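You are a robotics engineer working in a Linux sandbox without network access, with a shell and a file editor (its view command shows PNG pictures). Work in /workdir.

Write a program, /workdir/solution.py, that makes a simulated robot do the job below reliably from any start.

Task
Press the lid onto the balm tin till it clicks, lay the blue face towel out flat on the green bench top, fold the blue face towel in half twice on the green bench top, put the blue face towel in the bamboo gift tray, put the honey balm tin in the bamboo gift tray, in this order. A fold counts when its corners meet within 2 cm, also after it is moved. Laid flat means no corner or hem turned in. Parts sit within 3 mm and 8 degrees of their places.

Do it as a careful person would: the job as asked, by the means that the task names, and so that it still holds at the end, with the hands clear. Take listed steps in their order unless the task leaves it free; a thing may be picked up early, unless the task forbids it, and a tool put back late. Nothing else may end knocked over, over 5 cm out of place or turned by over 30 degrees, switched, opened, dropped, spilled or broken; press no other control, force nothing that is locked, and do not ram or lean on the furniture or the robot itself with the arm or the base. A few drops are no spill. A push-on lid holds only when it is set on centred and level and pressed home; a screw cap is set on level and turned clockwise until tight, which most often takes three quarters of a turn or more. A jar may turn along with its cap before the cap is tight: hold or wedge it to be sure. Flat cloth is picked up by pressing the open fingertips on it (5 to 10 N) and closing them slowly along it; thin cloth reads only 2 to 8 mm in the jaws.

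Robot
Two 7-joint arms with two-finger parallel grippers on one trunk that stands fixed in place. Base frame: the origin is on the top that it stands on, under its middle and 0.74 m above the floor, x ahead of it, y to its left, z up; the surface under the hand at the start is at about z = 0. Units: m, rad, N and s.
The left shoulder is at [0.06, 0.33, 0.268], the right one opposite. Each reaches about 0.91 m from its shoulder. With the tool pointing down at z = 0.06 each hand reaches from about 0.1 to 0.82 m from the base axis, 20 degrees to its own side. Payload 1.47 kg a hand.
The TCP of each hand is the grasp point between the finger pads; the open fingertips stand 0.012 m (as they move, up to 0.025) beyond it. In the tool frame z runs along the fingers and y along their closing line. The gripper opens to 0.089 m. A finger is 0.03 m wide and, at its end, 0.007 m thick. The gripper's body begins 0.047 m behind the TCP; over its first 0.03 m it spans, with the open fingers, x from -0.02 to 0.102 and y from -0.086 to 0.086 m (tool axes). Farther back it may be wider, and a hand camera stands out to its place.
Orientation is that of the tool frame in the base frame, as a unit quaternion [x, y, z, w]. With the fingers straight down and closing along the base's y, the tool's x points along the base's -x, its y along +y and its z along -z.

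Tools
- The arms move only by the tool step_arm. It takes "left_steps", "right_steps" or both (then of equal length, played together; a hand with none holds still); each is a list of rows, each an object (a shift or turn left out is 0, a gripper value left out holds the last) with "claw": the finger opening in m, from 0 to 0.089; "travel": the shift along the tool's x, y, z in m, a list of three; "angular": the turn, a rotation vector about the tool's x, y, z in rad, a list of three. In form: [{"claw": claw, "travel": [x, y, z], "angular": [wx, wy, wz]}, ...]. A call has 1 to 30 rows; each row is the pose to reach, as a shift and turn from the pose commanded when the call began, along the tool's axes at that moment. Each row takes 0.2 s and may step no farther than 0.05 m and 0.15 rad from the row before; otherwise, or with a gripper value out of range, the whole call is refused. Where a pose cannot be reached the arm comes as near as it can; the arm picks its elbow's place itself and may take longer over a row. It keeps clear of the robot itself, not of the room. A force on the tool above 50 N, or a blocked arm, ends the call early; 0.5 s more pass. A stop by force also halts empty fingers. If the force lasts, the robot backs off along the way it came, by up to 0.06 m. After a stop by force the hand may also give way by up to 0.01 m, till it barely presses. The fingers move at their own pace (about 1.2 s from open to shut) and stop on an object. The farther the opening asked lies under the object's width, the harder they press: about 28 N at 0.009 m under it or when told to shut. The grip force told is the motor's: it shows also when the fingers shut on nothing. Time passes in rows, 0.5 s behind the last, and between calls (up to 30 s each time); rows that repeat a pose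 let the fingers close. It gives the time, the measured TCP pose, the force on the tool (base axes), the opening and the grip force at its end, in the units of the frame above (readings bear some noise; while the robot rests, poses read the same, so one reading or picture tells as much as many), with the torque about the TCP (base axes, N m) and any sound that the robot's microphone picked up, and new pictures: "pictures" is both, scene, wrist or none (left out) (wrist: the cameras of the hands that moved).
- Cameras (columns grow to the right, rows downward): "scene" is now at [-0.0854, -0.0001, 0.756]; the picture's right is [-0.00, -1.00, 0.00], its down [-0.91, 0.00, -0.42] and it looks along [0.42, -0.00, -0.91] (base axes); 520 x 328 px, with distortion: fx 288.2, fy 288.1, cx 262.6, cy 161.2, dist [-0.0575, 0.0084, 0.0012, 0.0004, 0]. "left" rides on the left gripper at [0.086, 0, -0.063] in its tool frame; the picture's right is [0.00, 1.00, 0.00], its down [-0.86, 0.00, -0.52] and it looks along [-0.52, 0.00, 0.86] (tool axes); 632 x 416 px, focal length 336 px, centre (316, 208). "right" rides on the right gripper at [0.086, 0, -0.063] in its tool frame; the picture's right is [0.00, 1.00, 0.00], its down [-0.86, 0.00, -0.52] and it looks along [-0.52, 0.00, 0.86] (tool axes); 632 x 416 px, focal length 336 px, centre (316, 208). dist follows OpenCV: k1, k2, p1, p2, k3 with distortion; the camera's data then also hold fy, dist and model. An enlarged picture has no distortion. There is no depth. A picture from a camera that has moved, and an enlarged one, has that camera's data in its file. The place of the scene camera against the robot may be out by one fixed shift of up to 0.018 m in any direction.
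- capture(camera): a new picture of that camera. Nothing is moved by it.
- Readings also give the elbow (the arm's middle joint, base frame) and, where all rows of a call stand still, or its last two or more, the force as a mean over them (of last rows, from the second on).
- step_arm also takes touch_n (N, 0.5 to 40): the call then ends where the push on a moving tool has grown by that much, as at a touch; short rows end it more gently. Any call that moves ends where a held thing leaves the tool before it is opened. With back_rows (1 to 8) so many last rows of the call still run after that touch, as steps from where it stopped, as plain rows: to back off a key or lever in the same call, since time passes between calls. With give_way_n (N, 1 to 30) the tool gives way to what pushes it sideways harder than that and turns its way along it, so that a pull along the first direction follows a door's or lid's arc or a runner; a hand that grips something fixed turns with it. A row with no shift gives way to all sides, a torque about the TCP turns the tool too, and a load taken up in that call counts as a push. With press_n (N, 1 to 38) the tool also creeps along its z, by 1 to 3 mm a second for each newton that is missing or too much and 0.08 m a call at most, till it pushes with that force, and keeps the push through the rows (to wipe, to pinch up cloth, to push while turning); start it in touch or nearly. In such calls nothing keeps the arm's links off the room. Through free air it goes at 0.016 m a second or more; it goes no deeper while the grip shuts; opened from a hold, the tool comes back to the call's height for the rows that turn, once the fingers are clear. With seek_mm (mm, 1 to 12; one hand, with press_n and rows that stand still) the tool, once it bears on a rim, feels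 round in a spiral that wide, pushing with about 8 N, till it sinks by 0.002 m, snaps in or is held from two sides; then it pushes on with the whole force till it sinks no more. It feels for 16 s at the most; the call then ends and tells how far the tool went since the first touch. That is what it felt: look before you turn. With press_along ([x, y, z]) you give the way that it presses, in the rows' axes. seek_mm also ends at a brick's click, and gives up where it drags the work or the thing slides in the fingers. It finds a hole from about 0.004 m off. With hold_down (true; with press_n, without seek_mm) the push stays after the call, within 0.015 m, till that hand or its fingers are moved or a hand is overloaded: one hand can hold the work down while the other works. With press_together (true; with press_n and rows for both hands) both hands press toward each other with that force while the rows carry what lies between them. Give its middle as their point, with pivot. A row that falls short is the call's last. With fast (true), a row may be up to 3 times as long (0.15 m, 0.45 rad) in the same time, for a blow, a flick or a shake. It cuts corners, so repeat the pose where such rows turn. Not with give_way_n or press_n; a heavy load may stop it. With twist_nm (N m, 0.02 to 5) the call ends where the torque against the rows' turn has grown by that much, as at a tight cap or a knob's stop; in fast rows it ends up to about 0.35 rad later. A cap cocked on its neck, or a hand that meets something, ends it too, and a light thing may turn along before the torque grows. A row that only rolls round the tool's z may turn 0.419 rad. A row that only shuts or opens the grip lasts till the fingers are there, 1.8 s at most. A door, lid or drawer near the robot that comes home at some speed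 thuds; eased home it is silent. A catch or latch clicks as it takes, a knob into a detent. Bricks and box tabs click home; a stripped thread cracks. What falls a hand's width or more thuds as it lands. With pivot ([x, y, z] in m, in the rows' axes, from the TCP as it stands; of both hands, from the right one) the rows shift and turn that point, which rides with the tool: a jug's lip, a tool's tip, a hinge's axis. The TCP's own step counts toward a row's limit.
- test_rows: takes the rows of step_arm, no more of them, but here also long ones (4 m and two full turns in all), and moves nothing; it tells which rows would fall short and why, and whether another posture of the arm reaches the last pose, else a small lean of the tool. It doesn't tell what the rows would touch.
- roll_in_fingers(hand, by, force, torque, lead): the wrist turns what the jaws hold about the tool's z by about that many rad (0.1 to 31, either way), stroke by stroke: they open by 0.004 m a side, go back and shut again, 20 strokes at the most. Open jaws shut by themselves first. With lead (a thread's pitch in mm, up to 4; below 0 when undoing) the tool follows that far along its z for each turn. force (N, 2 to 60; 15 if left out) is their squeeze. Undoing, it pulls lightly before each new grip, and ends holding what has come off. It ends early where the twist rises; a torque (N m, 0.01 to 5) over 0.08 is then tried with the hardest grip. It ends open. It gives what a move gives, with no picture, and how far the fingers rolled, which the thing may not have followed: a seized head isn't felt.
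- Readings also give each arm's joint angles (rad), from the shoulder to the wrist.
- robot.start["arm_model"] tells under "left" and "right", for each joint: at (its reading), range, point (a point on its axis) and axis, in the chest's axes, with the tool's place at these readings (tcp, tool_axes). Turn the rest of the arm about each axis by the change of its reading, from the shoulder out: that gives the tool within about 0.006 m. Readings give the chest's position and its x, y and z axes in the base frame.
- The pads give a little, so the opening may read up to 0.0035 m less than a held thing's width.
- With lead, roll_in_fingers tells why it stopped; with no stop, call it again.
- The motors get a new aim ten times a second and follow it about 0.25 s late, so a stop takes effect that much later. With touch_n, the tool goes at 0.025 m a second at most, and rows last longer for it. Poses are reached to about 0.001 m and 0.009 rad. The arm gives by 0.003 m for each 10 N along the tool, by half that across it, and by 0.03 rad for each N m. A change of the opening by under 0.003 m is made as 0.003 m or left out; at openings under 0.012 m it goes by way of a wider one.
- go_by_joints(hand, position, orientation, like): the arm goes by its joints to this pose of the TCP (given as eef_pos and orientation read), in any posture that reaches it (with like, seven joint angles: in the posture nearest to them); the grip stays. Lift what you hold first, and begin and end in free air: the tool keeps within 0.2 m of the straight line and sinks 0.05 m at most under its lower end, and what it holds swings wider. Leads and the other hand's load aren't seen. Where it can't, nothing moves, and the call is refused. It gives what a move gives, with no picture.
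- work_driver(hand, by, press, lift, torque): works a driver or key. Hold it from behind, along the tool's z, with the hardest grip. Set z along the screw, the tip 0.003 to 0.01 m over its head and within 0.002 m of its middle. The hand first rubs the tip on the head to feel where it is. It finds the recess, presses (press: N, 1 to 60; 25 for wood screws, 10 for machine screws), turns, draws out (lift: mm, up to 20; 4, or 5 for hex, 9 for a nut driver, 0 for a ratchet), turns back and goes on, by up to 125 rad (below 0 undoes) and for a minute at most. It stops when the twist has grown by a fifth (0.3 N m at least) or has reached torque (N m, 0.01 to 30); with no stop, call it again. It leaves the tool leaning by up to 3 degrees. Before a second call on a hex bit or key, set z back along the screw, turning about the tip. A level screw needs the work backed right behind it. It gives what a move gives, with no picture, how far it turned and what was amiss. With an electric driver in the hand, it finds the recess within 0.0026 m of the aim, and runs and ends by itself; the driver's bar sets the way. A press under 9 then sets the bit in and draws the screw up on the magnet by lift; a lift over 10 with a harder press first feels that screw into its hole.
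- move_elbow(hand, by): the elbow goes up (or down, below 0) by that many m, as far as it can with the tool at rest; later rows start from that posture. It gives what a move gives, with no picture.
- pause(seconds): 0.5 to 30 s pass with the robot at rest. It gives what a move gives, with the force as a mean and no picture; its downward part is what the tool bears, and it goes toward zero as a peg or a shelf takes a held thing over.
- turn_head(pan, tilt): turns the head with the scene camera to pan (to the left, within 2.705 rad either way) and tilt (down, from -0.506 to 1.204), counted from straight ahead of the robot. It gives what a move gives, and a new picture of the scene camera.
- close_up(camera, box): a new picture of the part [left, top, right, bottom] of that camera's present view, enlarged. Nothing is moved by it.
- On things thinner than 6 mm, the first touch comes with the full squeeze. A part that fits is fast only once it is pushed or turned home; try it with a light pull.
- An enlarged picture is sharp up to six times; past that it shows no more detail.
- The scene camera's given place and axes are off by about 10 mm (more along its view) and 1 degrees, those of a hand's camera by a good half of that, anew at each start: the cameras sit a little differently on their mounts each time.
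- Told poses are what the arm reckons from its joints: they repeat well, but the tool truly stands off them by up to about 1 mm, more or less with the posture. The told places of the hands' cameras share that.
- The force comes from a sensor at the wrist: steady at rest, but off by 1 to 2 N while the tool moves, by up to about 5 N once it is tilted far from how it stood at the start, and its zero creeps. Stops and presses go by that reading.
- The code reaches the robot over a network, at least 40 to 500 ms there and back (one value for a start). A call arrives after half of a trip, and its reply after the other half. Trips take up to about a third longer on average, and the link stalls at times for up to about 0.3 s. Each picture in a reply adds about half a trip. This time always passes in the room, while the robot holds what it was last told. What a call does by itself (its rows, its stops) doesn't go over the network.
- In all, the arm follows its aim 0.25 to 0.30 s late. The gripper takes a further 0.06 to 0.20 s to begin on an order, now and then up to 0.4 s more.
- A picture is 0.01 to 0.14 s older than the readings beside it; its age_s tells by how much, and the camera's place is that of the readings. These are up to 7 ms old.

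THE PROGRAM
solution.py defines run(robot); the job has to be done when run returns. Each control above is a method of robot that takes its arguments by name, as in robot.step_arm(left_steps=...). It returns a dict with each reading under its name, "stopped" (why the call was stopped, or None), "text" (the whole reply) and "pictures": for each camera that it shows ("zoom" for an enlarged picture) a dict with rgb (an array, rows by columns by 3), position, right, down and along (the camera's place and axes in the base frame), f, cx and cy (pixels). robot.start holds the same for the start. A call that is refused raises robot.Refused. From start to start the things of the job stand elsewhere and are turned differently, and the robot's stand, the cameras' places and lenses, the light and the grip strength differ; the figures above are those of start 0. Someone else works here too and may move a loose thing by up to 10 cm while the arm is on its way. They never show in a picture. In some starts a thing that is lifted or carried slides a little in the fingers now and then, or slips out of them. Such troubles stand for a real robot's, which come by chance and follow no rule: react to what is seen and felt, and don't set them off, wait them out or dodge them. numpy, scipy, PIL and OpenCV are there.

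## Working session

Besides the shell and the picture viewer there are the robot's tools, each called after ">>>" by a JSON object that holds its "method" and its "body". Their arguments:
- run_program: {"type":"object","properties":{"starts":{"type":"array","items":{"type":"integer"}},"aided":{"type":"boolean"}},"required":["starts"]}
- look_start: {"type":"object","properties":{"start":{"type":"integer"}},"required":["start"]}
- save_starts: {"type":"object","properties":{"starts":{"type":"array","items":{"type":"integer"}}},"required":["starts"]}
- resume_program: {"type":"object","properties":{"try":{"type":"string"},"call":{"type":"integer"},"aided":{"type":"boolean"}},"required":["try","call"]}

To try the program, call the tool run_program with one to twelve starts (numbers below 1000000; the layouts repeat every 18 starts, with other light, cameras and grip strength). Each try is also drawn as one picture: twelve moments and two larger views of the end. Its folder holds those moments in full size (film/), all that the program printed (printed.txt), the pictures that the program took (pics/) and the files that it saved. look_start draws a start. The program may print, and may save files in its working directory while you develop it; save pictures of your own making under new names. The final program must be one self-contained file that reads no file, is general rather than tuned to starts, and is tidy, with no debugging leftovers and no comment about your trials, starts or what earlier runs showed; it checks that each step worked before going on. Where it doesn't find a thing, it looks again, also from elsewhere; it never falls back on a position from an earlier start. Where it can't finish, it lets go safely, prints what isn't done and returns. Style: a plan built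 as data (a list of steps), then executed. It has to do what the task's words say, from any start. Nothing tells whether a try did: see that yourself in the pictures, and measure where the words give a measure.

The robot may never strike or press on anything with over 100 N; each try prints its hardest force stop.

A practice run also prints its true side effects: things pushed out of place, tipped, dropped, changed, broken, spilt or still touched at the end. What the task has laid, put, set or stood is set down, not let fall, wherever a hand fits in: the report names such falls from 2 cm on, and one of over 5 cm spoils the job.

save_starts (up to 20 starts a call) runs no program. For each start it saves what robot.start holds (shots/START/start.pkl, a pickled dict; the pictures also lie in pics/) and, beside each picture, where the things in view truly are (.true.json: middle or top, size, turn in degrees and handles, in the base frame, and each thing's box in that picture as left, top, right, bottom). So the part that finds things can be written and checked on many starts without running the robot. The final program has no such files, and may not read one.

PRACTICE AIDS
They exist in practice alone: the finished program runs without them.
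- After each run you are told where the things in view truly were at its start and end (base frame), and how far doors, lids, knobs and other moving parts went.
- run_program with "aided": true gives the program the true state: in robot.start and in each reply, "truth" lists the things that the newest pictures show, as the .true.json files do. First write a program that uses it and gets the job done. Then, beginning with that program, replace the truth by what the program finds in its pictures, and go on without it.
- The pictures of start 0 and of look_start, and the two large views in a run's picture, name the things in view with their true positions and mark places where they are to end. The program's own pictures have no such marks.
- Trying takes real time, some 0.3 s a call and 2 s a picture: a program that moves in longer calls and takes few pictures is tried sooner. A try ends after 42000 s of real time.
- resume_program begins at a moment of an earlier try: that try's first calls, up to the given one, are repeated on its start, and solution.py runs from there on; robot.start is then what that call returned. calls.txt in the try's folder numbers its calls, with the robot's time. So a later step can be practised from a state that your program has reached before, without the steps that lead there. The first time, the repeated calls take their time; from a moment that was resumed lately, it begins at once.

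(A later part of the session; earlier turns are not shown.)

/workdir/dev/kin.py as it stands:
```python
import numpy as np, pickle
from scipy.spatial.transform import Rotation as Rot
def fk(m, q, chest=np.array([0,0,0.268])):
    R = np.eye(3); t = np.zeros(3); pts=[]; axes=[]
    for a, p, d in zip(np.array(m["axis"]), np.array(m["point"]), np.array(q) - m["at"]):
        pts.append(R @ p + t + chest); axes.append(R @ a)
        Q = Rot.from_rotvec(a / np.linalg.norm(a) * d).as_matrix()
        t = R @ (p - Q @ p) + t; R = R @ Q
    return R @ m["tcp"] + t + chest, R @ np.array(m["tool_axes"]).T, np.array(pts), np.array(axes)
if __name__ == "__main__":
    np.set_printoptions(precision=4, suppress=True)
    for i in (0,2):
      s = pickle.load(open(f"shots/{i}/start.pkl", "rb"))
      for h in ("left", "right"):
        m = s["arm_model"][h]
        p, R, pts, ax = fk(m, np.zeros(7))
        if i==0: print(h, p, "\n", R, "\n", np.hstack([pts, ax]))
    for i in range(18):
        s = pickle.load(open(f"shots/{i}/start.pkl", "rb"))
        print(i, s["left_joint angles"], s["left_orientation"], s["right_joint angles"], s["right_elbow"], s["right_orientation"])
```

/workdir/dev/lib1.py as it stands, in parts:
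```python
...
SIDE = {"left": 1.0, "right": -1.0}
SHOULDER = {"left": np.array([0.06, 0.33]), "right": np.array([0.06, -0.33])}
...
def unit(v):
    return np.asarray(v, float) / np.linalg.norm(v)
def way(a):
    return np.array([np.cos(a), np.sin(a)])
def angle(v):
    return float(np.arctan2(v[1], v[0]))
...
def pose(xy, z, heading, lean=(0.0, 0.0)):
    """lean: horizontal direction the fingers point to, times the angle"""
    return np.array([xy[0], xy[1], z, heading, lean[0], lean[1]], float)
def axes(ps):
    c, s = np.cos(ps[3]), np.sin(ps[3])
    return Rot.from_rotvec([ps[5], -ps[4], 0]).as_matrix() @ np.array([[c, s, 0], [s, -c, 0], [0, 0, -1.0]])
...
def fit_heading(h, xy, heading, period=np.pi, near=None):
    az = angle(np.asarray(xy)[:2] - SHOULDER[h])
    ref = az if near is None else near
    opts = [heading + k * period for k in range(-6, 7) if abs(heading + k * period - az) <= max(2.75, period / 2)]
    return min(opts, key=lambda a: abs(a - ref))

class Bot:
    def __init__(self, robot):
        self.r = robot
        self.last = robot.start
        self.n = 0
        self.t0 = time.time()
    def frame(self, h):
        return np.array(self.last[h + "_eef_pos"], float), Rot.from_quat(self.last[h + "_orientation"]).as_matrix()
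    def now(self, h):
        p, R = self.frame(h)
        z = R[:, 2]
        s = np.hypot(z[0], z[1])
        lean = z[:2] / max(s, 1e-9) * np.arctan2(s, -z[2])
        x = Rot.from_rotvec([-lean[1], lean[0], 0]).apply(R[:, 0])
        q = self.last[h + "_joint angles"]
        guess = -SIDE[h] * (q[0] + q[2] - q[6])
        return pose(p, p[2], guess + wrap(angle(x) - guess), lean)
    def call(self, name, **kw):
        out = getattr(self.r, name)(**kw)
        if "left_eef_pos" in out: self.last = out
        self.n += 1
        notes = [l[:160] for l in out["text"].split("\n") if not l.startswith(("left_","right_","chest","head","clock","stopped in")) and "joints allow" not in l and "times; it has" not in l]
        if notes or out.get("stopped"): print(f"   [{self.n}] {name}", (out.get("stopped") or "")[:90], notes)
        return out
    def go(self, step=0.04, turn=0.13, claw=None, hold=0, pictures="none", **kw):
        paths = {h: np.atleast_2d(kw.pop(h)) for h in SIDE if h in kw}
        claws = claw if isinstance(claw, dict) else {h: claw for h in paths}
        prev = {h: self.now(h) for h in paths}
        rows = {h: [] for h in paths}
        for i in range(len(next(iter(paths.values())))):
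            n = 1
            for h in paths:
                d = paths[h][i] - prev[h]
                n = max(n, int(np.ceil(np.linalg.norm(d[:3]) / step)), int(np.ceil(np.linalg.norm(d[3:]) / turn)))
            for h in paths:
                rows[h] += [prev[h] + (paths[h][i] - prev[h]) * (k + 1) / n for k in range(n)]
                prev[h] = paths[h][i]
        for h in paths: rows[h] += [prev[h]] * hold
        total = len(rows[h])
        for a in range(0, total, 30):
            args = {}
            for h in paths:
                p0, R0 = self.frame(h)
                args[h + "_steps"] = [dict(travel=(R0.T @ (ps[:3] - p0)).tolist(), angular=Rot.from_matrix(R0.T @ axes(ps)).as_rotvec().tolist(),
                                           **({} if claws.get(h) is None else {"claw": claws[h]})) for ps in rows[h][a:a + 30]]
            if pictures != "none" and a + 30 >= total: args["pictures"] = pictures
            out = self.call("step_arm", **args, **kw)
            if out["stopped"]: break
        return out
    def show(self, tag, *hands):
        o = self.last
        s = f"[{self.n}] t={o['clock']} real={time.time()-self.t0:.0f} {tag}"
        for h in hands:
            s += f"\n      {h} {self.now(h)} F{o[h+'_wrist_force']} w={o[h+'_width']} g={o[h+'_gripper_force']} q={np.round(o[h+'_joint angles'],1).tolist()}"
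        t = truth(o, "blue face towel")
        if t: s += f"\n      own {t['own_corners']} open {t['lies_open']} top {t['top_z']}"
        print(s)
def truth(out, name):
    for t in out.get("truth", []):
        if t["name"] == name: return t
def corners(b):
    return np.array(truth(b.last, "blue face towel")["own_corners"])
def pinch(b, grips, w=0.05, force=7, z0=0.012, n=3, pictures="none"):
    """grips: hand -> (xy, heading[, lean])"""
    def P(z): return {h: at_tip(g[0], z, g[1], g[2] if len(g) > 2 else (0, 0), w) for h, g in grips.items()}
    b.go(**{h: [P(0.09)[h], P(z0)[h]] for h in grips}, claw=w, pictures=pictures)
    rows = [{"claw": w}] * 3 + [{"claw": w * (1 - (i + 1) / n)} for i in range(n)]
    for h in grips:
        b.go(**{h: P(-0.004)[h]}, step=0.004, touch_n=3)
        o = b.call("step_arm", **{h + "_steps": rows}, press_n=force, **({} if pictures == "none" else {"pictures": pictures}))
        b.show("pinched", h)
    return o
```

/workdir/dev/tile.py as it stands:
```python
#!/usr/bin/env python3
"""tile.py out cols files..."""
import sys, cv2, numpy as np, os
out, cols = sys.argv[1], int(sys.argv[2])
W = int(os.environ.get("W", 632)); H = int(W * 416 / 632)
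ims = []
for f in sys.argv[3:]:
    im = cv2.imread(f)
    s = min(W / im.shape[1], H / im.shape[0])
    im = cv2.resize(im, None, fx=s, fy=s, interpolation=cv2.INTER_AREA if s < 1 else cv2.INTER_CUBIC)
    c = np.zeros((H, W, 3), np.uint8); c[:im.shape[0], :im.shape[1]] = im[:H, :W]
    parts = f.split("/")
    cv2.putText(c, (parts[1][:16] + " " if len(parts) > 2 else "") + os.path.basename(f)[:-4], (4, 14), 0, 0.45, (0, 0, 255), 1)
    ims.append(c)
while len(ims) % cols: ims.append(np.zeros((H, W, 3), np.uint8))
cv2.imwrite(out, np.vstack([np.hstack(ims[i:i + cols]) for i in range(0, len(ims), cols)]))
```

>>> {"method": "run_program", "body": {"starts": [6]}}

```text
start 6: the program ran to its end; ended at 56 s after 23 calls; force stops 0; side effects: none; picture: runs/006_start6/film.png
truly, at the start (base frame, m): balm tin lid middle [0.065, 0.177, 0.006], turned -65.0 degrees; blue face towel middle [0.399, -0.428, 0.021], its own corners [[0.403, -0.318, 0.02], [0.484, -0.372, 0.003], [0.468, -0.394, 0.016], [0.244, -0.464, 0.003]], 27% lying open; green bench top top [0.315, -0.195, 0.0], turned -90.0 degrees; bamboo gift tray inside top [0.475, 0.096, 0.005], turned -4.0 degrees; honey balm tin middle [0.29, -0.011, 0.021], turned -138.0 degrees; bamboo gift tray middle [0.475, 0.096, 0.014], turned -4.0 degrees; balm board middle [0.241, 0.071, 0.005], turned -78.0 degrees
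truly, at the end (base frame, m): balm tin lid middle [0.065, 0.177, 0.006], turned -65.0 degrees; blue face towel middle [0.399, -0.428, 0.021], its own corners [[0.403, -0.318, 0.02], [0.484, -0.372, 0.003], [0.468, -0.394, 0.016], [0.244, -0.464, 0.003]], 27% lying open; green bench top top [0.315, -0.195, 0.0], turned -90.0 degrees; bamboo gift tray inside top [0.475, 0.096, 0.005], turned -4.0 degrees; honey balm tin middle [0.29, -0.011, 0.021], turned -138.0 degrees; bamboo gift tray middle [0.475, 0.096, 0.014], turned -4.0 degrees; balm board middle [0.241, 0.071, 0.005], turned -78.0 degrees
, 1.025, -0.784] [0.0021, -0.339, 0.56]
go 10.7 [ 0.3   -0.25   0.15   0.993] [0.244, -0.717, 0.084, 2.882, 0.065, 0.967, -0.723] [-0.0901, -0.363, 0.5228]
go 11.9 [ 0.28  -0.15   0.12   0.999] [0.405, -0.501, 0.305, 2.826, 0.199, 0.813, -0.464] [-0.035, -0.354, 0.5489]
go 13.8 [ 0.45  -0.049  0.12   0.999] [0.305, 0.185, 0.325, 2.157, -0.079, 0.808, -0.318] [0.153, -0.2831, 0.5468]
go 16.8 [ 0.45  -0.05   0.12  -0.497] [0.436, 0.182, 0.188, 2.155, -0.042, 0.812, 1.15] [0.1501, -0.2771, 0.5471]
go 19.5 [ 0.399 -0.15   0.5   -0.495] [0.342, -0.154, 0.12, 1.403, 0.023, 1.892, 0.963] [0.064, -0.322, 0.5661]
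go 22.0 [ 0.35  -0.4    0.301 -0.503] [0.18, -0.663, -0.311, 2.382, -0.192, 1.4, 0.468] [-0.076, -0.371, 0.5301]
go 25.9 [ 0.351 -0.4    0.3    1.499] [0.719, -0.853, -0.648, 2.358, -0.475, 1.527, -1.22] [-0.0651, -0.4811, 0.4921]
go 27.5 [ 0.399 -0.25   0.2    1.002] [0.798, -0.436, -0.522, 2.492, -0.246, 1.052, -0.56] [0.021, -0.4069, 0.553]
like [-0.357 -0.443  0.543  2.491  0.258  1.051 -0.987]
joints 29.7 [ 0.4   -0.25   0.2    0.999] [-0.318, -0.433, 0.508, 2.492, 0.239, 1.047, -0.972] [-0.0091, -0.28, 0.553]
still 31.8 [ 0.4   -0.25   0.2    1.002] [-0.314, -0.433, 0.506, 2.492, 0.239, 1.045, -0.972] [-0.009, -0.2811, 0.553]
go 33.0 [ 0.3   -0.251  0.15   1.002] [-0.134, -0.777, 0.463, 2.862, 0.374, 1.028, -0.991] [-0.107, -0.2841, 0.51]
go 35.1 [ 0.28  -0.15   0.12   0.999] [-0.019, -0.623, 0.75, 2.801, 0.525, 0.902, -0.719] [-0.0789, -0.2919, 0.5279]
go 37.8 [ 0.449 -0.05   0.12   0.999] [-0.318, 0.3, 0.977, 2.152, -0.333, 0.843, -0.136] [0.183, -0.3239, 0.5389]
go 40.9 [ 0.45  -0.05   0.12  -0.503] [-0.065, 0.227, 0.709, 2.157, -0.202, 0.819, 1.272] [0.1671, -0.3029, 0.5448]
go 43.7 [ 0.4   -0.148  0.5   -0.499] [-0.223, -0.182, 0.59, 1.393, 0.105, 1.899, 0.892] [0.057, -0.2988, 0.5639]
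go 47.0 [ 0.352 -0.401  0.301 -0.499] [-0.323, -0.616, 0.065, 2.377, 0.035, 1.382, 0.223] [-0.059, -0.287, 0.537]
go 50.8 [ 0.35  -0.399  0.3    1.504] [0.145, -0.661, -0.281, 2.388, -0.175, 1.395, -1.553] [-0.076, -0.365, 0.5299]
go 53.3 [ 0.4   -0.251  0.201  0.999] [0.192, -0.379, 0.033, 2.496, 0.019, 1.025, -0.789] [0.0008, -0.3401, 0.56]
elbow 55.0 [ 0.4   -0.251  0.201  1.002] [-0.691, -0.571, 0.826, 2.475, 0.461, 1.124, -1.166] [-0.014, -0.219, 0.534]
   [23] move_elbow  ['right hand out of reach, approached as far as the arm can: row 1']
elbow 56.5 [ 0.4   -0.251  0.201  1.002] [-0.08, -0.394, 0.284, 2.496, 0.129, 1.031, -0.885] [-0.0051, -0.3099, 0.5579]
```

```bash
cd /workdir; cat > dev/t1.py <<'EOF'
exec(open("dev/lib1.py").read()); exec(open("dev/kin.py").read().split("if __name__")[0])
m = pickle.load(open("shots/6/start.pkl","rb"))["arm_model"]["right"]
import glob
log = json.load(open(glob.glob("runs/006_start6/**/log.json", recursive=True)[0]))
def sim(q, a, b, W):
    q = np.array(q, float)
    for s in np.linspace(0, 1, 21)[1:]:
        ps = np.array(a) + (np.array(b) - a) * s
        for _ in range(2):
            p1, R1, pts, ax = fk(m, q)
            e = np.r_[ps[:3] - p1, Rot.from_matrix(axes(ps) @ R1.T).as_rotvec()]
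            J = np.vstack([np.cross(ax, p1 - pts).T, ax.T])
            q += W * (J.T @ np.linalg.solve((J * W) @ J.T + 1e-5 * np.eye(6), e))
    return q
for a, b in zip(log, log[1:]):
    if b[0] == "go":
        print(np.array(b[2]) - a[2], "err", sim(a[2], a[1], b[1], np.ones(7)) - b[2])
m = pickle.load(open("shots/1/start.pkl","rb"))["arm_model"]["right"]
q = sim([0.9,-0.7,-0.7,2.4,-0.4,1.3,-2.8], [0.378,-0.296,0.251,3.244,0,0], [0.378,-0.296,0.251,3.244,0,0], np.ones(7))
print(q); print(np.hstack(fk(m, q)[2:]))
EOF
python3 dev/t1.py
```

```text
[ 0.056 -0.342  0.044  0.388  0.049 -0.058  0.061] err [-0.002 -0.001  0.001 -0.     0.003  0.    -0.001]
[ 0.161  0.216  0.221 -0.056  0.134 -0.154  0.259] err [-0.006  0.001  0.005 -0.001  0.003  0.    -0.002]
[-0.1    0.686  0.02  -0.669 -0.278 -0.005  0.146] err [ 0.001 -0.001  0.001  0.001 -0.    -0.002  0.   ]
[ 0.131 -0.003 -0.137 -0.002  0.037  0.004  1.468] err [ 0.003 -0.    -0.001 -0.001 -0.    -0.    -0.001]
[-0.094 -0.336 -0.068 -0.752  0.065  1.08  -0.187] err [ 0.02   0.002 -0.016 -0.    -0.004  0.001  0.003]
[-0.162 -0.509 -0.431  0.979 -0.215 -0.492 -0.495] err [-0.025  0.005  0.019  0.     0.014 -0.003 -0.013]
[ 0.539 -0.19  -0.337 -0.024 -0.283  0.127 -1.688] err [-0.02   0.01   0.011  0.002  0.011 -0.009 -0.013]
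[ 0.079  0.417  0.126  0.134  0.229 -0.475  0.66 ] err [ 0.028 -0.007 -0.027 -0.001 -0.013  0.003  0.011]
[ 0.18  -0.344 -0.043  0.37   0.135 -0.017 -0.019] err [-0.015 -0.001  0.014 -0.002  0.011  0.005 -0.011]
[ 0.115  0.154  0.287 -0.061  0.151 -0.126  0.272] err [ 0.002  0.003 -0.003 -0.    -0.002 -0.     0.002]
[-0.299  0.923  0.227 -0.649 -0.858 -0.059  0.583] err [ 0.032 -0.011 -0.033  0.     0.02  -0.003 -0.012]
[ 0.253 -0.073 -0.268  0.005  0.131 -0.024  1.408] err [-0.031  0.006  0.032  0.    -0.012 -0.001  0.009]
[-0.158 -0.409 -0.119 -0.764  0.307  1.08  -0.38 ] err [ 0.014  0.002 -0.011  0.001 -0.003 -0.001  0.002]
[-0.1   -0.434 -0.525  0.984 -0.07  -0.517 -0.669] err [-0.018  0.     0.014 -0.001  0.007 -0.    -0.008]
[ 0.468 -0.045 -0.346  0.011 -0.21   0.013 -1.776] err [ 0.013 -0.001 -0.011 -0.    -0.005  0.     0.006]
[ 0.047  0.282  0.314  0.108  0.194 -0.37   0.764] err [-0.003  0.     0.002  0.     0.001 -0.     0.002]
[ 0.905 -0.692 -0.644  2.448 -0.409  1.301 -2.748]
[[ 0.06  -0.33   0.268  0.     0.     1.   ]
 [ 0.06  -0.33   0.268 -0.787  0.617  0.   ]
 [-0.055 -0.477  0.494 -0.394 -0.502  0.77 ]
 [-0.011 -0.471  0.52  -0.343  0.858  0.383]
 [ 0.311 -0.332  0.498  0.848  0.458 -0.266]
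 [ 0.311 -0.332  0.498 -0.475  0.88   0.   ]
 [ 0.378 -0.296  0.401  0.    -0.    -1.   ]]
```

```bash
cd /workdir; python3 - <<'EOF'
s = open("dev/lib1.py").read()
s = s.replace('''class Bot:
''', '''class Arm:
    def __init__(self, start, h):
        m = start["arm_model"][h]
        self.h = h
        self.at, self.range = np.array(m["at"]), np.array(m["range"])
        chest = np.array(start["chest position"])
        self.points, self.tcp = np.array(m["point"]) + chest, np.array(m["tcp"]) + chest
        self.axes = np.array([unit(a) for a in m["axis"]])
        self.tool = np.array(m["tool_axes"]).T
        self.K = [np.cross(np.eye(3), a) for a in self.axes]
    def fk(self, q):
        R, t, pts, ax = np.eye(3), np.zeros(3), np.empty((7, 3)), np.empty((7, 3))
        for i, (K, p, d) in enumerate(zip(self.K, self.points, q - self.at)):
            pts[i], ax[i] = R @ p + t, R @ self.axes[i]
            R = R @ (np.eye(3) + np.sin(d) * K + (1 - np.cos(d)) * K @ K)
            t = pts[i] - R @ p
        return R @ self.tcp + t, R @ self.tool, pts, ax
    def follow(self, q, ps, rounds=2):
        R = axes(ps)
        for _ in range(rounds):
            p1, R1, pts, ax = self.fk(q)
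            e = np.r_[ps[:3] - p1, cv2.Rodrigues(R @ R1.T)[0].ravel()]
            if np.abs(e).max() < 2e-4: break
            J = np.vstack([np.cross(ax, p1 - pts).T, ax.T])
            d = J.T @ np.linalg.solve(J @ J.T + 1e-4 * np.eye(6), e)
            q = q + d * min(1, 0.4 / (np.abs(d).max() + 1e-9))
        return q, np.abs(e).max()
    def posture(self, ps, swivel):
        az = angle(ps[:2] - SHOULDER[self.h]); s = -SIDE[self.h]
        return self.follow(np.array([s * az - swivel, -0.3, swivel, 2.2, 0.3 * swivel, 1.2, s * (az - ps[3])]), ps, 25)
    def balls(self, q):
        p, R, pts, ax = self.fk(q)
        out = SIDE[self.h] * ax[3]
        fore = pts[4] + 0.2 * ax[4] * SIDE[self.h]
        return np.array([pts[3] + 0.085 * out, pts[3] - 0.02 * out, fore + 0.07 * out, pts[0] + 0.07 * SIDE[self.h] * ax[1], pts[4] + 0.03 * ax[5], pts[4] - 0.03 * ax[5], pts[6],
                         p + R @ [0.06, 0, -0.07], p + R @ [0, 0.045, -0.07], p + R @ [0, -0.045, -0.07]])
    def margin(self, q, room):
        B = self.balls(q)
        wall = min(room[0] - B[:, 0].max(), B[:, 1].min() - room[1]) - 0.05
        joint = np.minimum(q - self.range[:, 0], self.range[:, 1] - q).min()
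        return min(wall, 0.02 + joint * 0.25)
    def trace(self, q, rows, room):
        worst = 1.0
        for ps in rows:
            q, e = self.follow(q, ps, 4)
            worst = min(worst, self.margin(q, room), 1.0 if e < 0.004 else -e)
        return worst, q

class Bot:
''')
s = s.replace('''        self.t0 = time.time()
''', '''        self.t0 = time.time()
        self.arms = {h: Arm(robot.start if "arm_model" in robot.start else MODEL, h) for h in SIDE}
        t = truth(robot.start, "green bench top")
        self.room = (t["top"][0] + 0.3775, t["top"][1] - 0.595) if t else None
    def by_joints(self, h, ps, q):
        return self.call("go_by_joints", hand=h, position=ps[:3].tolist(), orientation=Rot.from_matrix(axes(ps)).as_quat().tolist(), like=q.tolist())
    def prepare(self, h, rows):
        arm, ps = self.arms[h], self.now(h)
        q0 = np.array(self.last[h + "_joint angles"])
        m0 = arm.trace(q0, rows, self.room)[0]
        if m0 > 0.025: return
        opts = []
        for sw in np.arange(-0.8, 1.7, 0.4):
            q, e = arm.posture(ps, sw)
            if e < 0.002: opts.append((min(arm.trace(q, [ps] + rows, self.room)[0], 0.06) - 0.004 * np.abs(q - q0).max(), sw, q))
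        m, sw, q = max(opts, key=lambda o: o[0])
        print(f"   posture {h}: margin {m0:.3f} -> {m:.3f} swivel {sw:.1f}")
        if m > m0 + 0.005 and ps[2] > 0.07: self.by_joints(h, ps, q)
''')
s = s.replace('''        for h in paths: rows[h] += [prev[h]] * hold
''', '''        for h in paths: self.prepare(h, rows[h] + list(then.get(h, [])))
        for h in paths: rows[h] += [prev[h]] * hold
''').replace('pictures="none", **kw):\n        paths', 'pictures="none", then={}, **kw):\n        paths')
s = s.replace('''    rows = [{"claw": w}] * 3 + [{"claw": w * (1 - (i + 1) / n)} for i in range(n)]
''', '''    rows = [{"claw": w}] * 2 + [{"claw": w * (1 - (i + 1) / n)} for i in range(n)]
''')
import pickle
st = pickle.load(open("shots/0/start.pkl", "rb"))
s += "MODEL = " + repr({"arm_model": st["arm_model"], "chest position": st["chest position"]}) + "\n"
open("dev/lib1.py", "w").write(s)
EOF
cat dev/lib1.py - > solution.py <<'EOF'
def run(robot):
    b = Bot(robot)
    c = corners(b)[3]
    d = unit(np.array(truth(b.last, "blue face towel")["centre"])[:2] - c[:2]); d = way(angle(d) - 0.35)
    xy = c[:2] + d * 0.04
    hd = fit_heading("right", xy, angle(d))
    ps = pose(xy, 0.15, hd); b.by_joints("right", ps, b.arms["right"].posture(ps, 0.4)[0])
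    ps = pose((0.35, 0.25), 0.25, -0.5); b.by_joints("left", ps, b.arms["left"].posture(ps, 0.0)[0])
    pinch(b, {"right": (xy, hd)})
    b.go(right=[pose(xy + d * 0.05, 0.25, hd), pose((0.42, -0.1), 0.5, 0.6), pose((0.40, 0.03), 0.5, 0.6)], pictures="scene")
    b.show("hang", "right")
    b.go(right=[pose((0.40, -0.05), 0.46, 0.6), pose((0.40, -0.22), 0.38, 0.6), pose((0.40, -0.34), 0.27, 0.6)], step=0.03, pictures="scene")
    b.show("trailed", "right")
    b.call("close_up", camera="scene", box=[200, 60, 420, 200])
    c = corners(b)
    d = unit(b.now("right")[:2] - c[1][:2])
    xy = c[1][:2] + d * 0.035
    hd = fit_heading("left", xy, angle(d))
    b.go(left=pose(xy, 0.2, hd))
    pinch(b, {"left": (xy, hd)}, pictures="both")
    b.go(left=[pose(xy, 0.12, hd), pose((0.5, 0.04), 0.28, hd)], right=[pose((0.40, -0.33), 0.2, 0.6), pose((0.5, -0.32), 0.28, 0.6)], step=0.03, pictures="both")
    b.show("diagonal", "left", "right")
    b.go(right=[pose((0.5, -0.42), 0.28, 0.6)], step=0.01, touch_n=3, pictures="both")
    b.show("diagonal", "left", "right")
EOF
```

```text
(no output)
```

>>> {"method": "run_program", "body": {"starts": [1,7], "aided": true}}

```text
start 1: the program ran to its end; ended at 46 s after 14 calls; force stops 0; side effects: none; picture: runs/007_start1/film.png
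truly, at the start (base frame, m): balm tin lid middle [0.097, 0.176, 0.006], turned -11.0 degrees; blue face towel middle [0.435, -0.24, 0.02], its own corners [[0.42, -0.137, 0.019], [0.509, -0.172, 0.003], [0.487, -0.183, 0.029], [0.297, -0.32, 0.003]], 26% lying open; green bench top top [0.314, 0.005, 0.0], turned -90.0 degrees; bamboo gift tray inside top [0.475, 0.335, 0.005], turned -9.0 degrees; honey balm tin middle [0.286, 0.235, 0.022], turned 45.0 degrees; bamboo gift tray middle [0.475, 0.335, 0.014], turned -9.0 degrees; balm board middle [0.257, 0.3, 0.005], turned -90.0 degrees
truly, at the end (base frame, m): balm tin lid middle [0.097, 0.176, 0.006], turned -11.0 degrees; blue face towel middle [0.422, -0.133, 0.031], its own corners [[0.357, -0.143, 0.003], [0.502, -0.165, 0.003], [0.479, -0.127, 0.016], [0.439, -0.168, 0.072]], 15% lying open; green bench top top [0.314, 0.005, 0.0], turned -90.0 degrees; bamboo gift tray inside top [0.475, 0.335, 0.005], turned -9.0 degrees; honey balm tin middle [0.286, 0.235, 0.022], turned 45.0 degrees
   [4] step_arm stopped in row 4 (right hand): the force on the tool changed by as much as was asked; the  []
[5] t=18.1 real=59 pinched
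      right [ 0.339 -0.313  0.029  0.172  0.006  0.001] F[-0.8, -0.8, 7.1] w=0.0045 g=3.9 q=[-0.3, -0.2, 0.4, 2.9, 0.2, 0.4, -0.2]
      own [[0.42, -0.137, 0.019], [0.509, -0.172, 0.003], [0.481, -0.184, 0.028], [0.295, -0.325, 0.008]] open 0.24 top 0.059
   [6] step_arm stopped in row 17 (right hand): the held thing left the tool; the commanded pose is now th []
[6] t=22.3 real=77 hang
      right [ 0.412 -0.058  0.498  0.603  0.     0.   ] F[0.1, 0.2, 0.0] w=0.0 g=22.8 q=[0.0, 0.1, 0.7, 1.2, -0.1, 1.9, 0.1]
      own [[0.357, -0.14, 0.003], [0.485, -0.165, 0.003], [0.46, -0.117, 0.015], [0.421, -0.156, 0.075]] open 0.15 top 0.091
[7] t=26.2 real=84 trailed
      right [ 0.4   -0.341  0.27   0.601 -0.001  0.004] F[-0.1, -0.4, -0.3] w=0.0 g=22.7 q=[-0.2, -0.5, 0.2, 2.4, 0.1, 1.2, -0.7]
      own [[0.357, -0.14, 0.003], [0.485, -0.165, 0.003], [0.46, -0.117, 0.015], [0.421, -0.157, 0.074]] open 0.15 top 0.091
   [11] step_arm stopped in row 4 (left hand): the force on the tool changed by as much as was asked; the c []
[12] t=36.5 real=112 pinched
      left [ 0.47  -0.197  0.03  -2.014  0.    -0.004] F[-1.4, -0.1, 5.8] w=0.0 g=22.1 q=[0.7, 0.9, 0.3, 1.2, -0.3, 1.0, -1.0]
      own [[0.358, -0.143, 0.003], [0.501, -0.167, 0.003], [0.475, -0.129, 0.015], [0.44, -0.17, 0.07]] open 0.15 top 0.09
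   [13] step_arm stopped in row 4 (left hand): the held thing left the tool; the commanded pose is now the  []
[13] t=38.2 real=119 diagonal
      left [ 0.47  -0.193  0.115 -2.022  0.004  0.   ] F[0.0, -0.6, -0.3] w=0.0 g=22.3 q=[0.7, 0.8, 0.3, 1.2, -0.3, 1.2, -1.0]
      right [ 0.401 -0.33   0.202  0.601  0.     0.   ] F[-0.1, 0.0, 0.4] w=0.0 g=23.1 q=[-0.2, -0.4, 0.2, 2.5, 0.1, 1.0, -0.7]
      own [[0.357, -0.143, 0.003], [0.502, -0.165, 0.003], [0.479, -0.127, 0.016], [0.439, -0.168, 0.072]] open 0.15 top 0.09
[14] t=45.6 real=128 diagonal
      left [ 0.47  -0.194  0.115 -2.022  0.004  0.   ] F[0.0, -0.3, -0.3] w=0.0 g=22.4 q=[0.7, 0.8, 0.3, 1.2, -0.3, 1.2, -1.0]
      right [ 0.501 -0.42   0.28   0.601 -0.001  0.002] F[-0.1, 0.3, -0.1] w=0.0 g=22.8 q=[-0.3, -0.1, 0.1, 2.0, 0.0, 1.2, -0.8]
      own [[0.357, -0.143, 0.003], [0.502, -0.165, 0.003], [0.479, -0.127, 0.016], [0.439, -0.168, 0.072]] open 0.15 top 0.09

start 7: the program ran to its end; ended at 42 s after 14 calls; force stops 0; side effects: face towel is still touched; picture: runs/007_start7/film.png
truly, at the start (base frame, m): balm tin lid middle [0.168, 0.187, 0.006], turned -87.0 degrees; blue face towel middle [0.432, -0.245, 0.022], its own corners [[0.398, -0.141, 0.003], [0.491, -0.169, 0.003], [0.466, -0.198, 0.025], [0.316, -0.304, 0.003]], 26% lying open; green bench top top [0.314, 0.005, 0.0], turned -90.0 degrees; bamboo gift tray inside top [0.445, 0.305, 0.005], turned -2.0 degrees; honey balm tin middle [0.224, 0.378, 0.022], turned 24.0 degrees; bamboo gift tray middle [0.445, 0.305, 0.014], turned -2.0 degrees; balm board middle [0.257, 0.3, 0.005], turned -90.0 degrees
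truly, at the end (base frame, m): balm tin lid middle [0.168, 0.187, 0.006], turned -87.0 degrees; blue face towel middle [0.499, -0.207, 0.2], its own corners [[0.486, -0.137, 0.057], [0.501, 0.064, 0.267], [0.506, -0.28, 0.05], [0.468, -0.44, 0.27]], 17% lying open; green bench top top [0.314, 0.005, 0.0], turned -90.0 degrees; bamboo gift tray inside top [0.445, 0.305, 0.005], turned -2.0 degrees; honey balm tin middle [0.224, 0.378, 0.022], turned 24.0 degrees; bamboo gift tray middle [0.445, 0.305, 0.014], turned -2.0 degrees; balm board middle [0.257, 0.3, 0.005], turned -90.0 degrees
   [4] step_arm stopped in row 3 (right hand): the force on the tool changed by as much as was asked; the  []
[5] t=13.7 real=34 pinched
      right [ 0.357 -0.299  0.035  0.12   0.01  -0.001] F[-0.5, -2.1, 7.3] w=0.0081 g=17.5 q=[-0.3, -0.1, 0.4, 2.9, 0.1, 0.4, -0.1]
      own [[0.398, -0.141, 0.003], [0.491, -0.169, 0.003], [0.477, -0.199, 0.021], [0.32, -0.3, 0.026]] open 0.25 top 0.069
[6] t=18.1 real=59 hang
      right [ 0.403  0.028  0.498  0.595 -0.009  0.001] F[0.0, 0.0, -0.4] w=0.0065 g=12.6 q=[0.4, 0.4, 0.7, 0.8, -0.3, 2.0, 0.4]
      own [[0.431, -0.037, 0.131], [0.383, 0.132, 0.02], [0.387, 0.105, 0.266], [0.372, 0.008, 0.489]] open 0.11 top 0.49
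[7] t=22.3 real=81 trailed
      right [ 0.402 -0.34   0.268  0.606 -0.     0.008] F[0.1, 0.1, -0.3] w=0.0065 g=12.6 q=[-0.2, -0.5, 0.1, 2.4, 0.1, 1.2, -0.7]
      own [[0.381, -0.234, 0.003], [0.437, -0.027, 0.008], [0.471, -0.376, 0.018], [0.37, -0.36, 0.258]] open 0.28 top 0.26
   [11] step_arm stopped in row 5 (left hand): the force on the tool changed by as much as was asked; the c []
[12] t=33.1 real=141 pinched
      left [ 0.434 -0.063  0.029 -1.687 -0.    -0.008] F[-0.6, -1.5, 6.6] w=0.0031 g=28.0 q=[0.6, 0.5, 0.2, 1.9, -0.2, 0.7, -0.8]
      own [[0.381, -0.234, 0.003], [0.437, -0.039, 0.019], [0.483, -0.334, 0.021], [0.37, -0.359, 0.259]] open 0.26 top 0.26
[13] t=36.4 real=160 diagonal
      left [ 0.498  0.04   0.277 -1.678  0.     0.008] F[0.0, -0.4, -0.4] w=0.0028 g=28.0 q=[0.4, 0.2, 0.2, 1.7, -0.0, 1.3, -1.1]
      right [ 0.5   -0.32   0.28   0.603  0.003 -0.003] F[-0.2, 0.2, -0.4] w=0.0065 g=13.2 q=[-0.2, -0.1, 0.2, 2.0, 0.0, 1.2, -0.6]
      own [[0.561, -0.088, 0.023], [0.501, 0.065, 0.268], [0.59, -0.261, 0.046], [0.469, -0.34, 0.27]] open 0.27 top 0.272
[14] t=41.6 real=185 diagonal
      left [ 0.498  0.04   0.277 -1.678  0.002  0.007] F[-0.3, -1.8, -0.8] w=0.0028 g=27.6 q=[0.4, 0.2, 0.2, 1.7, -0.0, 1.3, -1.1]
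      right [ 0.499 -0.42   0.28   0.601 -0.001  0.002] F[0.1, 1.3, -0.2] w=0.0065 g=13.1 q=[-0.3, -0.1, 0.1, 2.0, 0.0, 1.2, -0.8]
      own [[0.492, -0.137, 0.055], [0.501, 0.064, 0.267], [0.515, -0.281, 0.052], [0.467, -0.441, 0.27]] open 0.17 top 0.271
```

```bash
cd /workdir; P=runs/007_start7/pics; ls $P/*.png | xargs -n1 basename | tr '\n' ' '; cat runs/007_start7/calls.txt | tr '\n' ';'; dev/tile.py v/a.png 3 $(ls $P/*.png | grep -v "000_" | grep "scene\|zoom\|left" | sed -n '1p;3p;4p;6p;10p;11p')
```

```text
000_left.png 000_right.png 000_scene.png 008_scene.png 009_scene.png 010_zoom.png 012_left.png 012_scene.png 014_left.png 014_scene.png 015_left.png 015_right.png 015_scene.png 016_right.png 016_scene.png 1 3.4 s go_by_joints;2 7.2 s go_by_joints;3 8.6 s step_arm;4 10.0 s step_arm;5 13.7 s step_arm;6 18.1 s step_arm;7 22.3 s step_arm;8 22.6 s close_up;9 25.5 s step_arm;10 27.3 s step_arm;11 29.3 s step_arm;12 33.1 s step_arm;13 36.4 s step_arm;14 41.6 s step_arm;
```

View /workdir/v/a.png

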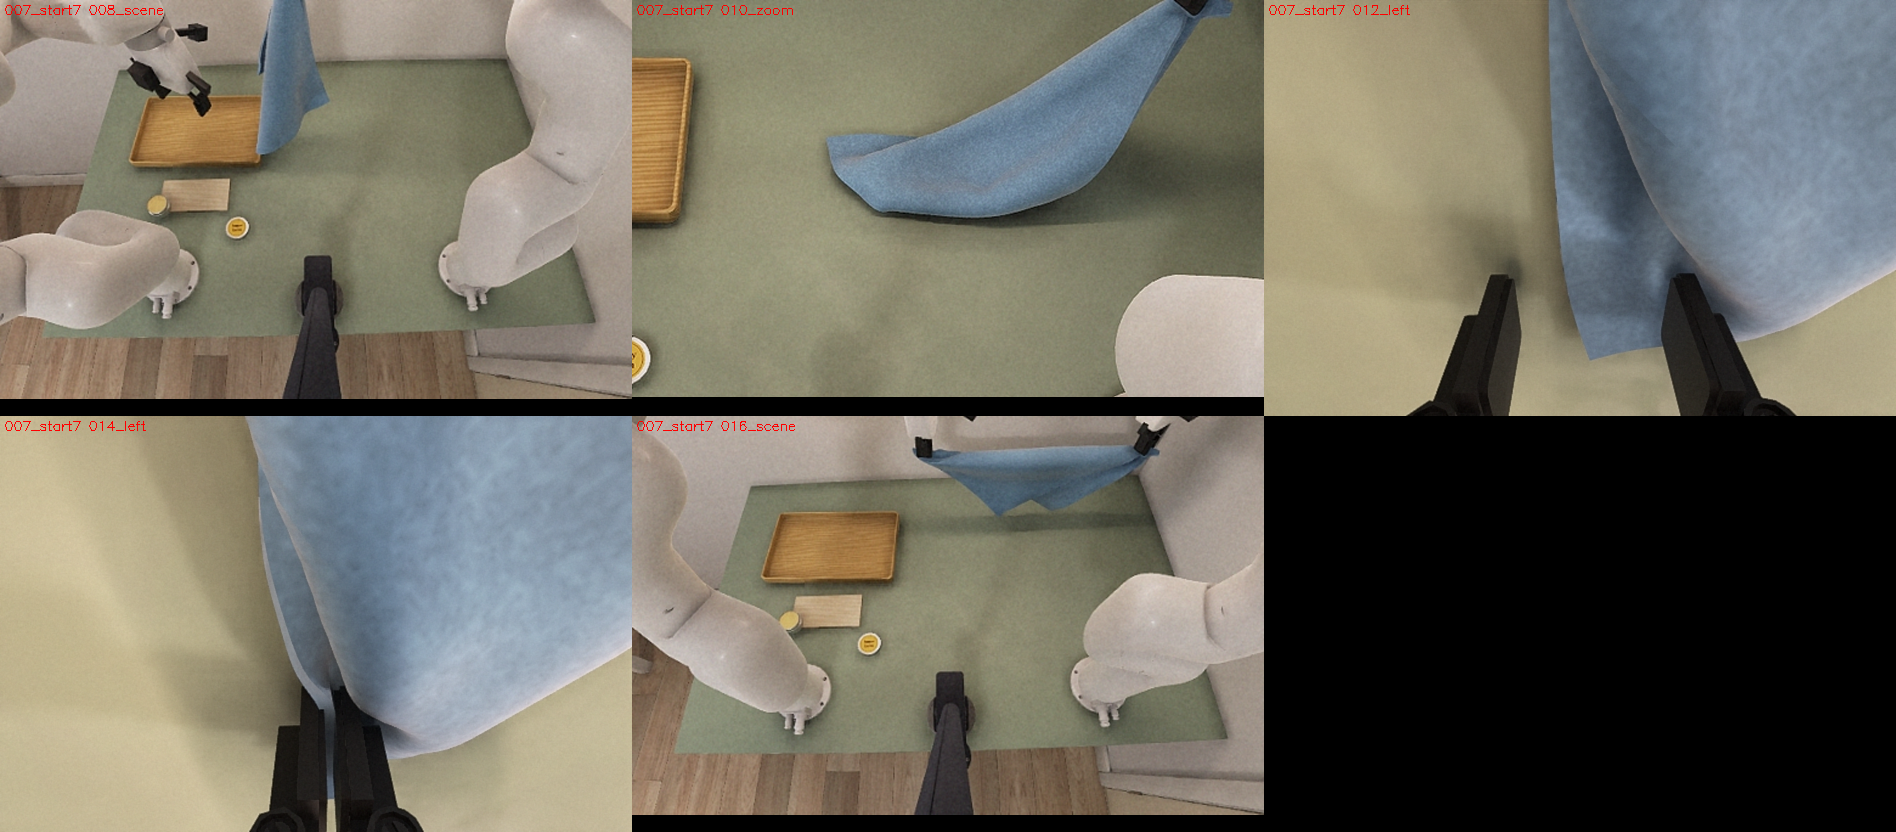

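```bash
cd /workdir; cat dev/lib1.py - > solution.py <<'EOF'
def run(robot):
    b = Bot(robot)
    def s(tag): print(tag, b.last["clock"], b.last["right_width"], b.last["right_gripper_force"], b.last["right_wrist_force"], b.last["right_eef_pos"])
    s("start")
    b.call("step_arm", right_steps=[{"claw": 0}] * 2); s("0 again")
    b.call("step_arm", right_steps=[{"travel": [0, 0, -0.004]}] * 2); s("lift 4 mm")
    b.call("step_arm", right_steps=[{"claw": 0}] * 2); s("0 again")
    b.call("step_arm", right_steps=[{"claw": 0.004}, {"claw": 0}]); s("4, 0")
    b.call("step_arm", right_steps=[{"claw": 0.008}, {"claw": 0}], pictures="wrist"); s("8, 0")
    b.call("step_arm", right_steps=[{"claw": 0.013}, {"claw": 0}], pictures="wrist"); s("13, 0")
    b.call("step_arm", right_steps=[{"travel": [0, 0, -0.04]}] * 2, pictures="wrist"); s("lift")
EOF
```

```text
(no output)
```

>>> {"method": "resume_program", "body": {"try": "007_start1", "call": 5, "aided": true}}

```text
start 1: the program ran to its end; ended at 38 s after 7 calls; force stops 0; side effects: none; picture: runs/008_start1/film.png
truly, at the start (base frame, m): balm tin lid middle [0.097, 0.176, 0.006], turned -11.0 degrees; blue face towel middle [0.435, -0.24, 0.02], its own corners [[0.42, -0.137, 0.019], [0.509, -0.172, 0.003], [0.487, -0.183, 0.029], [0.297, -0.32, 0.003]], 26% lying open; green bench top top [0.314, 0.005, 0.0], turned -90.0 degrees; bamboo gift tray inside top [0.475, 0.335, 0.005], turned -9.0 degrees; honey balm tin middle [0.286, 0.235, 0.022], turned 45.0 degrees; bamboo gift tray middle [0.475, 0.335, 0.014], turned -9.0 degrees; balm board middle [0.257, 0.3, 0.005], turned -90.0 degrees
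truly, at the end (base frame, m): balm tin lid middle [0.097, 0.176, 0.006], turned -11.0 degrees; blue face towel middle [0.434, -0.24, 0.02], its own corners [[0.42, -0.137, 0.019], [0.509, -0.172, 0.003], [0.48, -0.185, 0.027], [0.29, -0.301, 0.005]], 26% lying open; green bench top top [0.314, 0.005, 0.0], turned -90.0 degrees; bamboo gift tray inside top [0.475, 0.335, 0.005], turned -9.0 degrees; honey balm tin middle [0.286, 0.235, 0.022], turned 45.0 degrees; balm board middle [0.257, 0.3, 0.005], turned -90.0 degrees; bamboo gift tray middle [0.475, 0.335, 0.014], turned -9.0 degrees
start 18.1 0.0045 4.4 [-0.8, -0.8, 7.1] [0.3384, -0.3132, 0.0292]
0 again 19.4 0.0045 4.5 [-0.8, -0.9, 7.1] [0.3384, -0.3132, 0.0292]
lift 4 mm 20.5 0.0035 2.9 [0.1, -0.3, 0.7] [0.3367, -0.3127, 0.0313]
0 again 21.8 0.0035 3.2 [0.2, -0.1, 0.7] [0.3366, -0.3127, 0.0313]
4, 0 27.8 0.0035 2.5 [0.2, -0.1, 0.7] [0.3366, -0.3127, 0.0313]
8, 0 34.0 0.0 8.4 [0.1, -0.2, 0.8] [0.3367, -0.3127, 0.0318]
13, 0 36.1 0.0 22.0 [0.3, -0.3, 0.6] [0.3368, -0.3128, 0.0318]
lift 37.5 0.0 22.2 [0.0, 0.0, 0.0] [0.3365, -0.3126, 0.0709]
```

```bash
cd /workdir; cat dev/lib1.py - > solution.py <<'EOF'
def run(robot):
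    b = Bot(robot)
    l, r = b.now("left"), b.now("right")
    hl, hr = l[3], r[3]
    def both(pts, yl=0.04, yr=-0.41, **kw):
        return b.go(left=[pose((x, yl), z, hl) for x, z in pts], right=[pose((x, yr), z, hr) for x, z in pts], **kw)
    both([(0.27, 0.30)], step=0.03)
    both([(0.31, 0.26), (0.42, 0.20), (0.52, 0.10), (0.56, 0.04)], step=0.025, pictures="scene")
    b.show("trapezoid", "left", "right")
    b.go(right=b.now("right"), claw=0.05, hold=1)
    b.go(right=[pose((0.56, -0.42), 0.14, hr), pose((0.40, -0.35), 0.2, hr)], pictures="scene")
    b.call("close_up", camera="scene", box=[220, 50, 440, 190])
    b.show("released")
    c = corners(b)
    D, C = c[2][:2], c[1][:2]
    e = unit(C - D); n = np.array([e[1], -e[0]])
    if n @ (c[3][:2] - D) < 0: n = -n
    xy = D + e * 0.02 + n * 0.008
    hr = fit_heading("right", xy, angle(e))
    pinch(b, {"right": (xy, hr)}, pictures="both")
    b.go(right=[pose(xy, 0.12, hr), pose((0.40, -0.22), 0.3, hr), pose((0.40, -0.24), 0.37, np.pi/2)], left=[pose((0.55, 0.04), 0.06, hl), pose((0.42, 0.06), 0.3, hl), pose((0.40, 0.08), 0.37, -np.pi/2)], step=0.03, pictures="scene")
    b.show("lifted", "left", "right")
    b.go(right=[pose((0.40, -0.285), 0.37, np.pi/2)], step=0.01, pictures="scene")
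    b.show("stretched", "left", "right")
    b.call("close_up", camera="scene", box=[200, 0, 440, 150])
EOF
```

```text
(no output)
```

>>> {"method": "resume_program", "body": {"try": "007_start7", "call": 14, "aided": true}}

```text
start 7: the program ran to its end; ended at 72 s after 11 calls; force stops 0; side effects: face towel is still touched; picture: runs/009_start7/film.png
truly, at the start (base frame, m): balm tin lid middle [0.168, 0.187, 0.006], turned -87.0 degrees; blue face towel middle [0.432, -0.245, 0.022], its own corners [[0.398, -0.141, 0.003], [0.491, -0.169, 0.003], [0.466, -0.198, 0.025], [0.316, -0.304, 0.003]], 26% lying open; green bench top top [0.314, 0.005, 0.0], turned -90.0 degrees; bamboo gift tray inside top [0.445, 0.305, 0.005], turned -2.0 degrees; honey balm tin middle [0.224, 0.378, 0.022], turned 24.0 degrees; bamboo gift tray middle [0.445, 0.305, 0.014], turned -2.0 degrees; balm board middle [0.257, 0.3, 0.005], turned -90.0 degrees
truly, at the end (base frame, m): balm tin lid middle [0.168, 0.187, 0.006], turned -87.0 degrees; blue face towel middle [0.408, -0.146, 0.277], its own corners [[0.377, -0.165, 0.267], [0.4, 0.104, 0.36], [0.4, -0.305, 0.344], [0.42, -0.305, 0.081]], 17% lying open; green bench top top [0.314, 0.005, 0.0], turned -90.0 degrees; bamboo gift tray inside top [0.445, 0.305, 0.005], turned -2.0 degrees; honey balm tin middle [0.224, 0.378, 0.022], turned 24.0 degrees; bamboo gift tray middle [0.445, 0.305, 0.014], turned -2.0 degrees
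[2] t=49.5 real=41 trapezoid
      left [ 0.561  0.041  0.041 -1.678  0.001 -0.001] F[0.0, -1.0, 0.1] w=0.0028 g=28.1 q=[0.4, 0.6, 0.2, 1.8, -0.1, 0.8, -1.1]
      right [ 0.562 -0.411  0.042  0.603  0.003 -0.001] F[0.7, 0.9, 5.0] w=0.0065 g=12.3 q=[-0.3, 0.4, 0.1, 2.1, -0.1, 0.6, -0.7]
      own [[0.367, -0.13, 0.01], [0.564, 0.066, 0.031], [0.37, -0.273, 0.003], [0.53, -0.431, 0.033]] open 0.54 top 0.033
[5] t=56.4 real=69 released
      own [[0.367, -0.131, 0.011], [0.563, 0.066, 0.031], [0.37, -0.27, 0.003], [0.594, -0.445, 0.021]] open 0.56 top 0.031
   [7] step_arm stopped in row 4 (right hand): the force on the tool changed by as much as was asked; the  []
[8] t=64.7 real=101 pinched
      right [ 0.389 -0.257  0.029  1.049  0.008  0.002] F[2.1, -0.4, 6.1] w=0.004 g=27.9 q=[-0.0, 0.0, 0.3, 2.7, -0.0, 0.4, -0.8]
      own [[0.36, -0.125, 0.01], [0.563, 0.066, 0.031], [0.38, -0.272, 0.003], [0.581, -0.439, 0.019]] open 0.55 top 0.031
[9] t=69.6 real=123 lifted
      left [ 0.4    0.08   0.37  -1.571 -0.004 -0.001] F[0.4, -0.5, -0.1] w=0.0028 g=28.2 q=[0.4, -0.2, 0.2, 1.8, 0.0, 1.5, -1.0]
      right [ 0.401 -0.239  0.366  1.572 -0.014 -0.003] F[-0.2, 0.4, -0.6] w=0.004 g=27.9 q=[0.1, -0.4, 0.1, 2.0, 0.0, 1.5, -1.4]
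      own [[0.377, -0.146, 0.233], [0.4, 0.104, 0.361], [0.4, -0.259, 0.339], [0.405, -0.294, 0.076]] open 0.18 top 0.361
[10] t=71.5 real=131 stretched
      left [ 0.4    0.08   0.37  -1.571 -0.006 -0.003] F[0.1, -2.3, -0.2] w=0.0028 g=27.3 q=[0.4, -0.2, 0.2, 1.8, 0.1, 1.5, -1.0]
      right [ 0.4   -0.285  0.371  1.568  0.003 -0.   ] F[0.0, 2.2, -0.6] w=0.004 g=27.4 q=[0.1, -0.4, 0.0, 2.1, 0.0, 1.5, -1.5]
      own [[0.373, -0.166, 0.267], [0.4, 0.104, 0.36], [0.399, -0.305, 0.343], [0.42, -0.305, 0.081]] open 0.17 top 0.36
```

```bash
cd /workdir; R=$(ls -d runs/* | tail -1); P=$R/pics; ls $P/*.png | xargs -n1 basename | tr '\n' ' '; cat $R/calls.txt | tr '\n' ';'; head -c 1200 $R/printed.txt;  dev/tile.py v/a.png 3 $(ls $P/*.png | tail -9 )
```

```text
020_right.png 020_scene.png 022_scene.png 024_scene.png 025_zoom.png 026_right.png 026_scene.png 028_right.png 028_scene.png 029_scene.png 030_scene.png 031_zoom.png 1 3.4 s go_by_joints;2 7.2 s go_by_joints;3 8.6 s step_arm;4 10.0 s step_arm;5 13.7 s step_arm;6 18.1 s step_arm;7 22.3 s step_arm;8 22.6 s close_up;9 25.5 s step_arm;10 27.3 s step_arm;11 29.3 s step_arm;12 33.1 s step_arm;13 36.4 s step_arm;14 41.6 s step_arm;15 45.1 s step_arm;16 49.5 s step_arm;17 53.2 s step_arm;18 56.4 s step_arm;19 56.8 s close_up;20 59.0 s step_arm;21 60.9 s step_arm;22 64.7 s step_arm;23 69.6 s step_arm;24 71.5 s step_arm;25 71.8 s close_up;[2] t=49.5 real=41 trapezoid
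      left [ 0.561  0.041  0.041 -1.678  0.001 -0.001] F[0.0, -1.0, 0.1] w=0.0028 g=28.1 q=[0.4, 0.6, 0.2, 1.8, -0.1, 0.8, -1.1]
      right [ 0.562 -0.411  0.042  0.603  0.003 -0.001] F[0.7, 0.9, 5.0] w=0.0065 g=12.3 q=[-0.3, 0.4, 0.1, 2.1, -0.1, 0.6, -0.7]
      own [[0.367, -0.13, 0.01], [0.564, 0.066, 0.031], [0.37, -0.273, 0.003], [0.53, -0.431, 0.033]] open 0.54 top 0.033
[5] t=56.4 real=69 released
      own [[0.367, -0.131, 0.011], [0.563, 0.066, 0.031], [0.37, -0.27, 0.003], [0.594, -0.445, 0.021]] open 0.56 top 0.031
   [7] step_arm stopped in row 4 (right hand): the force on the tool changed by as much as was asked; the  []
[8] t=64.7 real=101 pinched
      right [ 0.389 -0.257  0.029  1.049  0.008  0.002] F[2.1, -0.4, 6.1] w=0.004 g=27.9 q=[-0.0, 0.0, 0.3, 2.7, -0.0, 0.4, -0.8]
      own [[0.36, -0.125, 0.01], [0.563, 0.066, 0.031], [0.38, -0.272, 0.003], [0.581, -0.439, 0.019]] open 0.55 top 0.031
[9] t=69.6 real=123 lifted
      left [ 0.4    0.08   0.37  -1.571 -0.004 -0.001] F[0.4, -0.5, -0.1] w=0.0028 g=28.2 q=[0.4, -0.2, 0.2, 1.8, 0.0, 1.5, -1.0]
      right [ 0.401 -0.239  0.366  1.572 -0.014 -0.003] F[-0.2, 0.4, -0.6] w=0.004 g=27.9 
```

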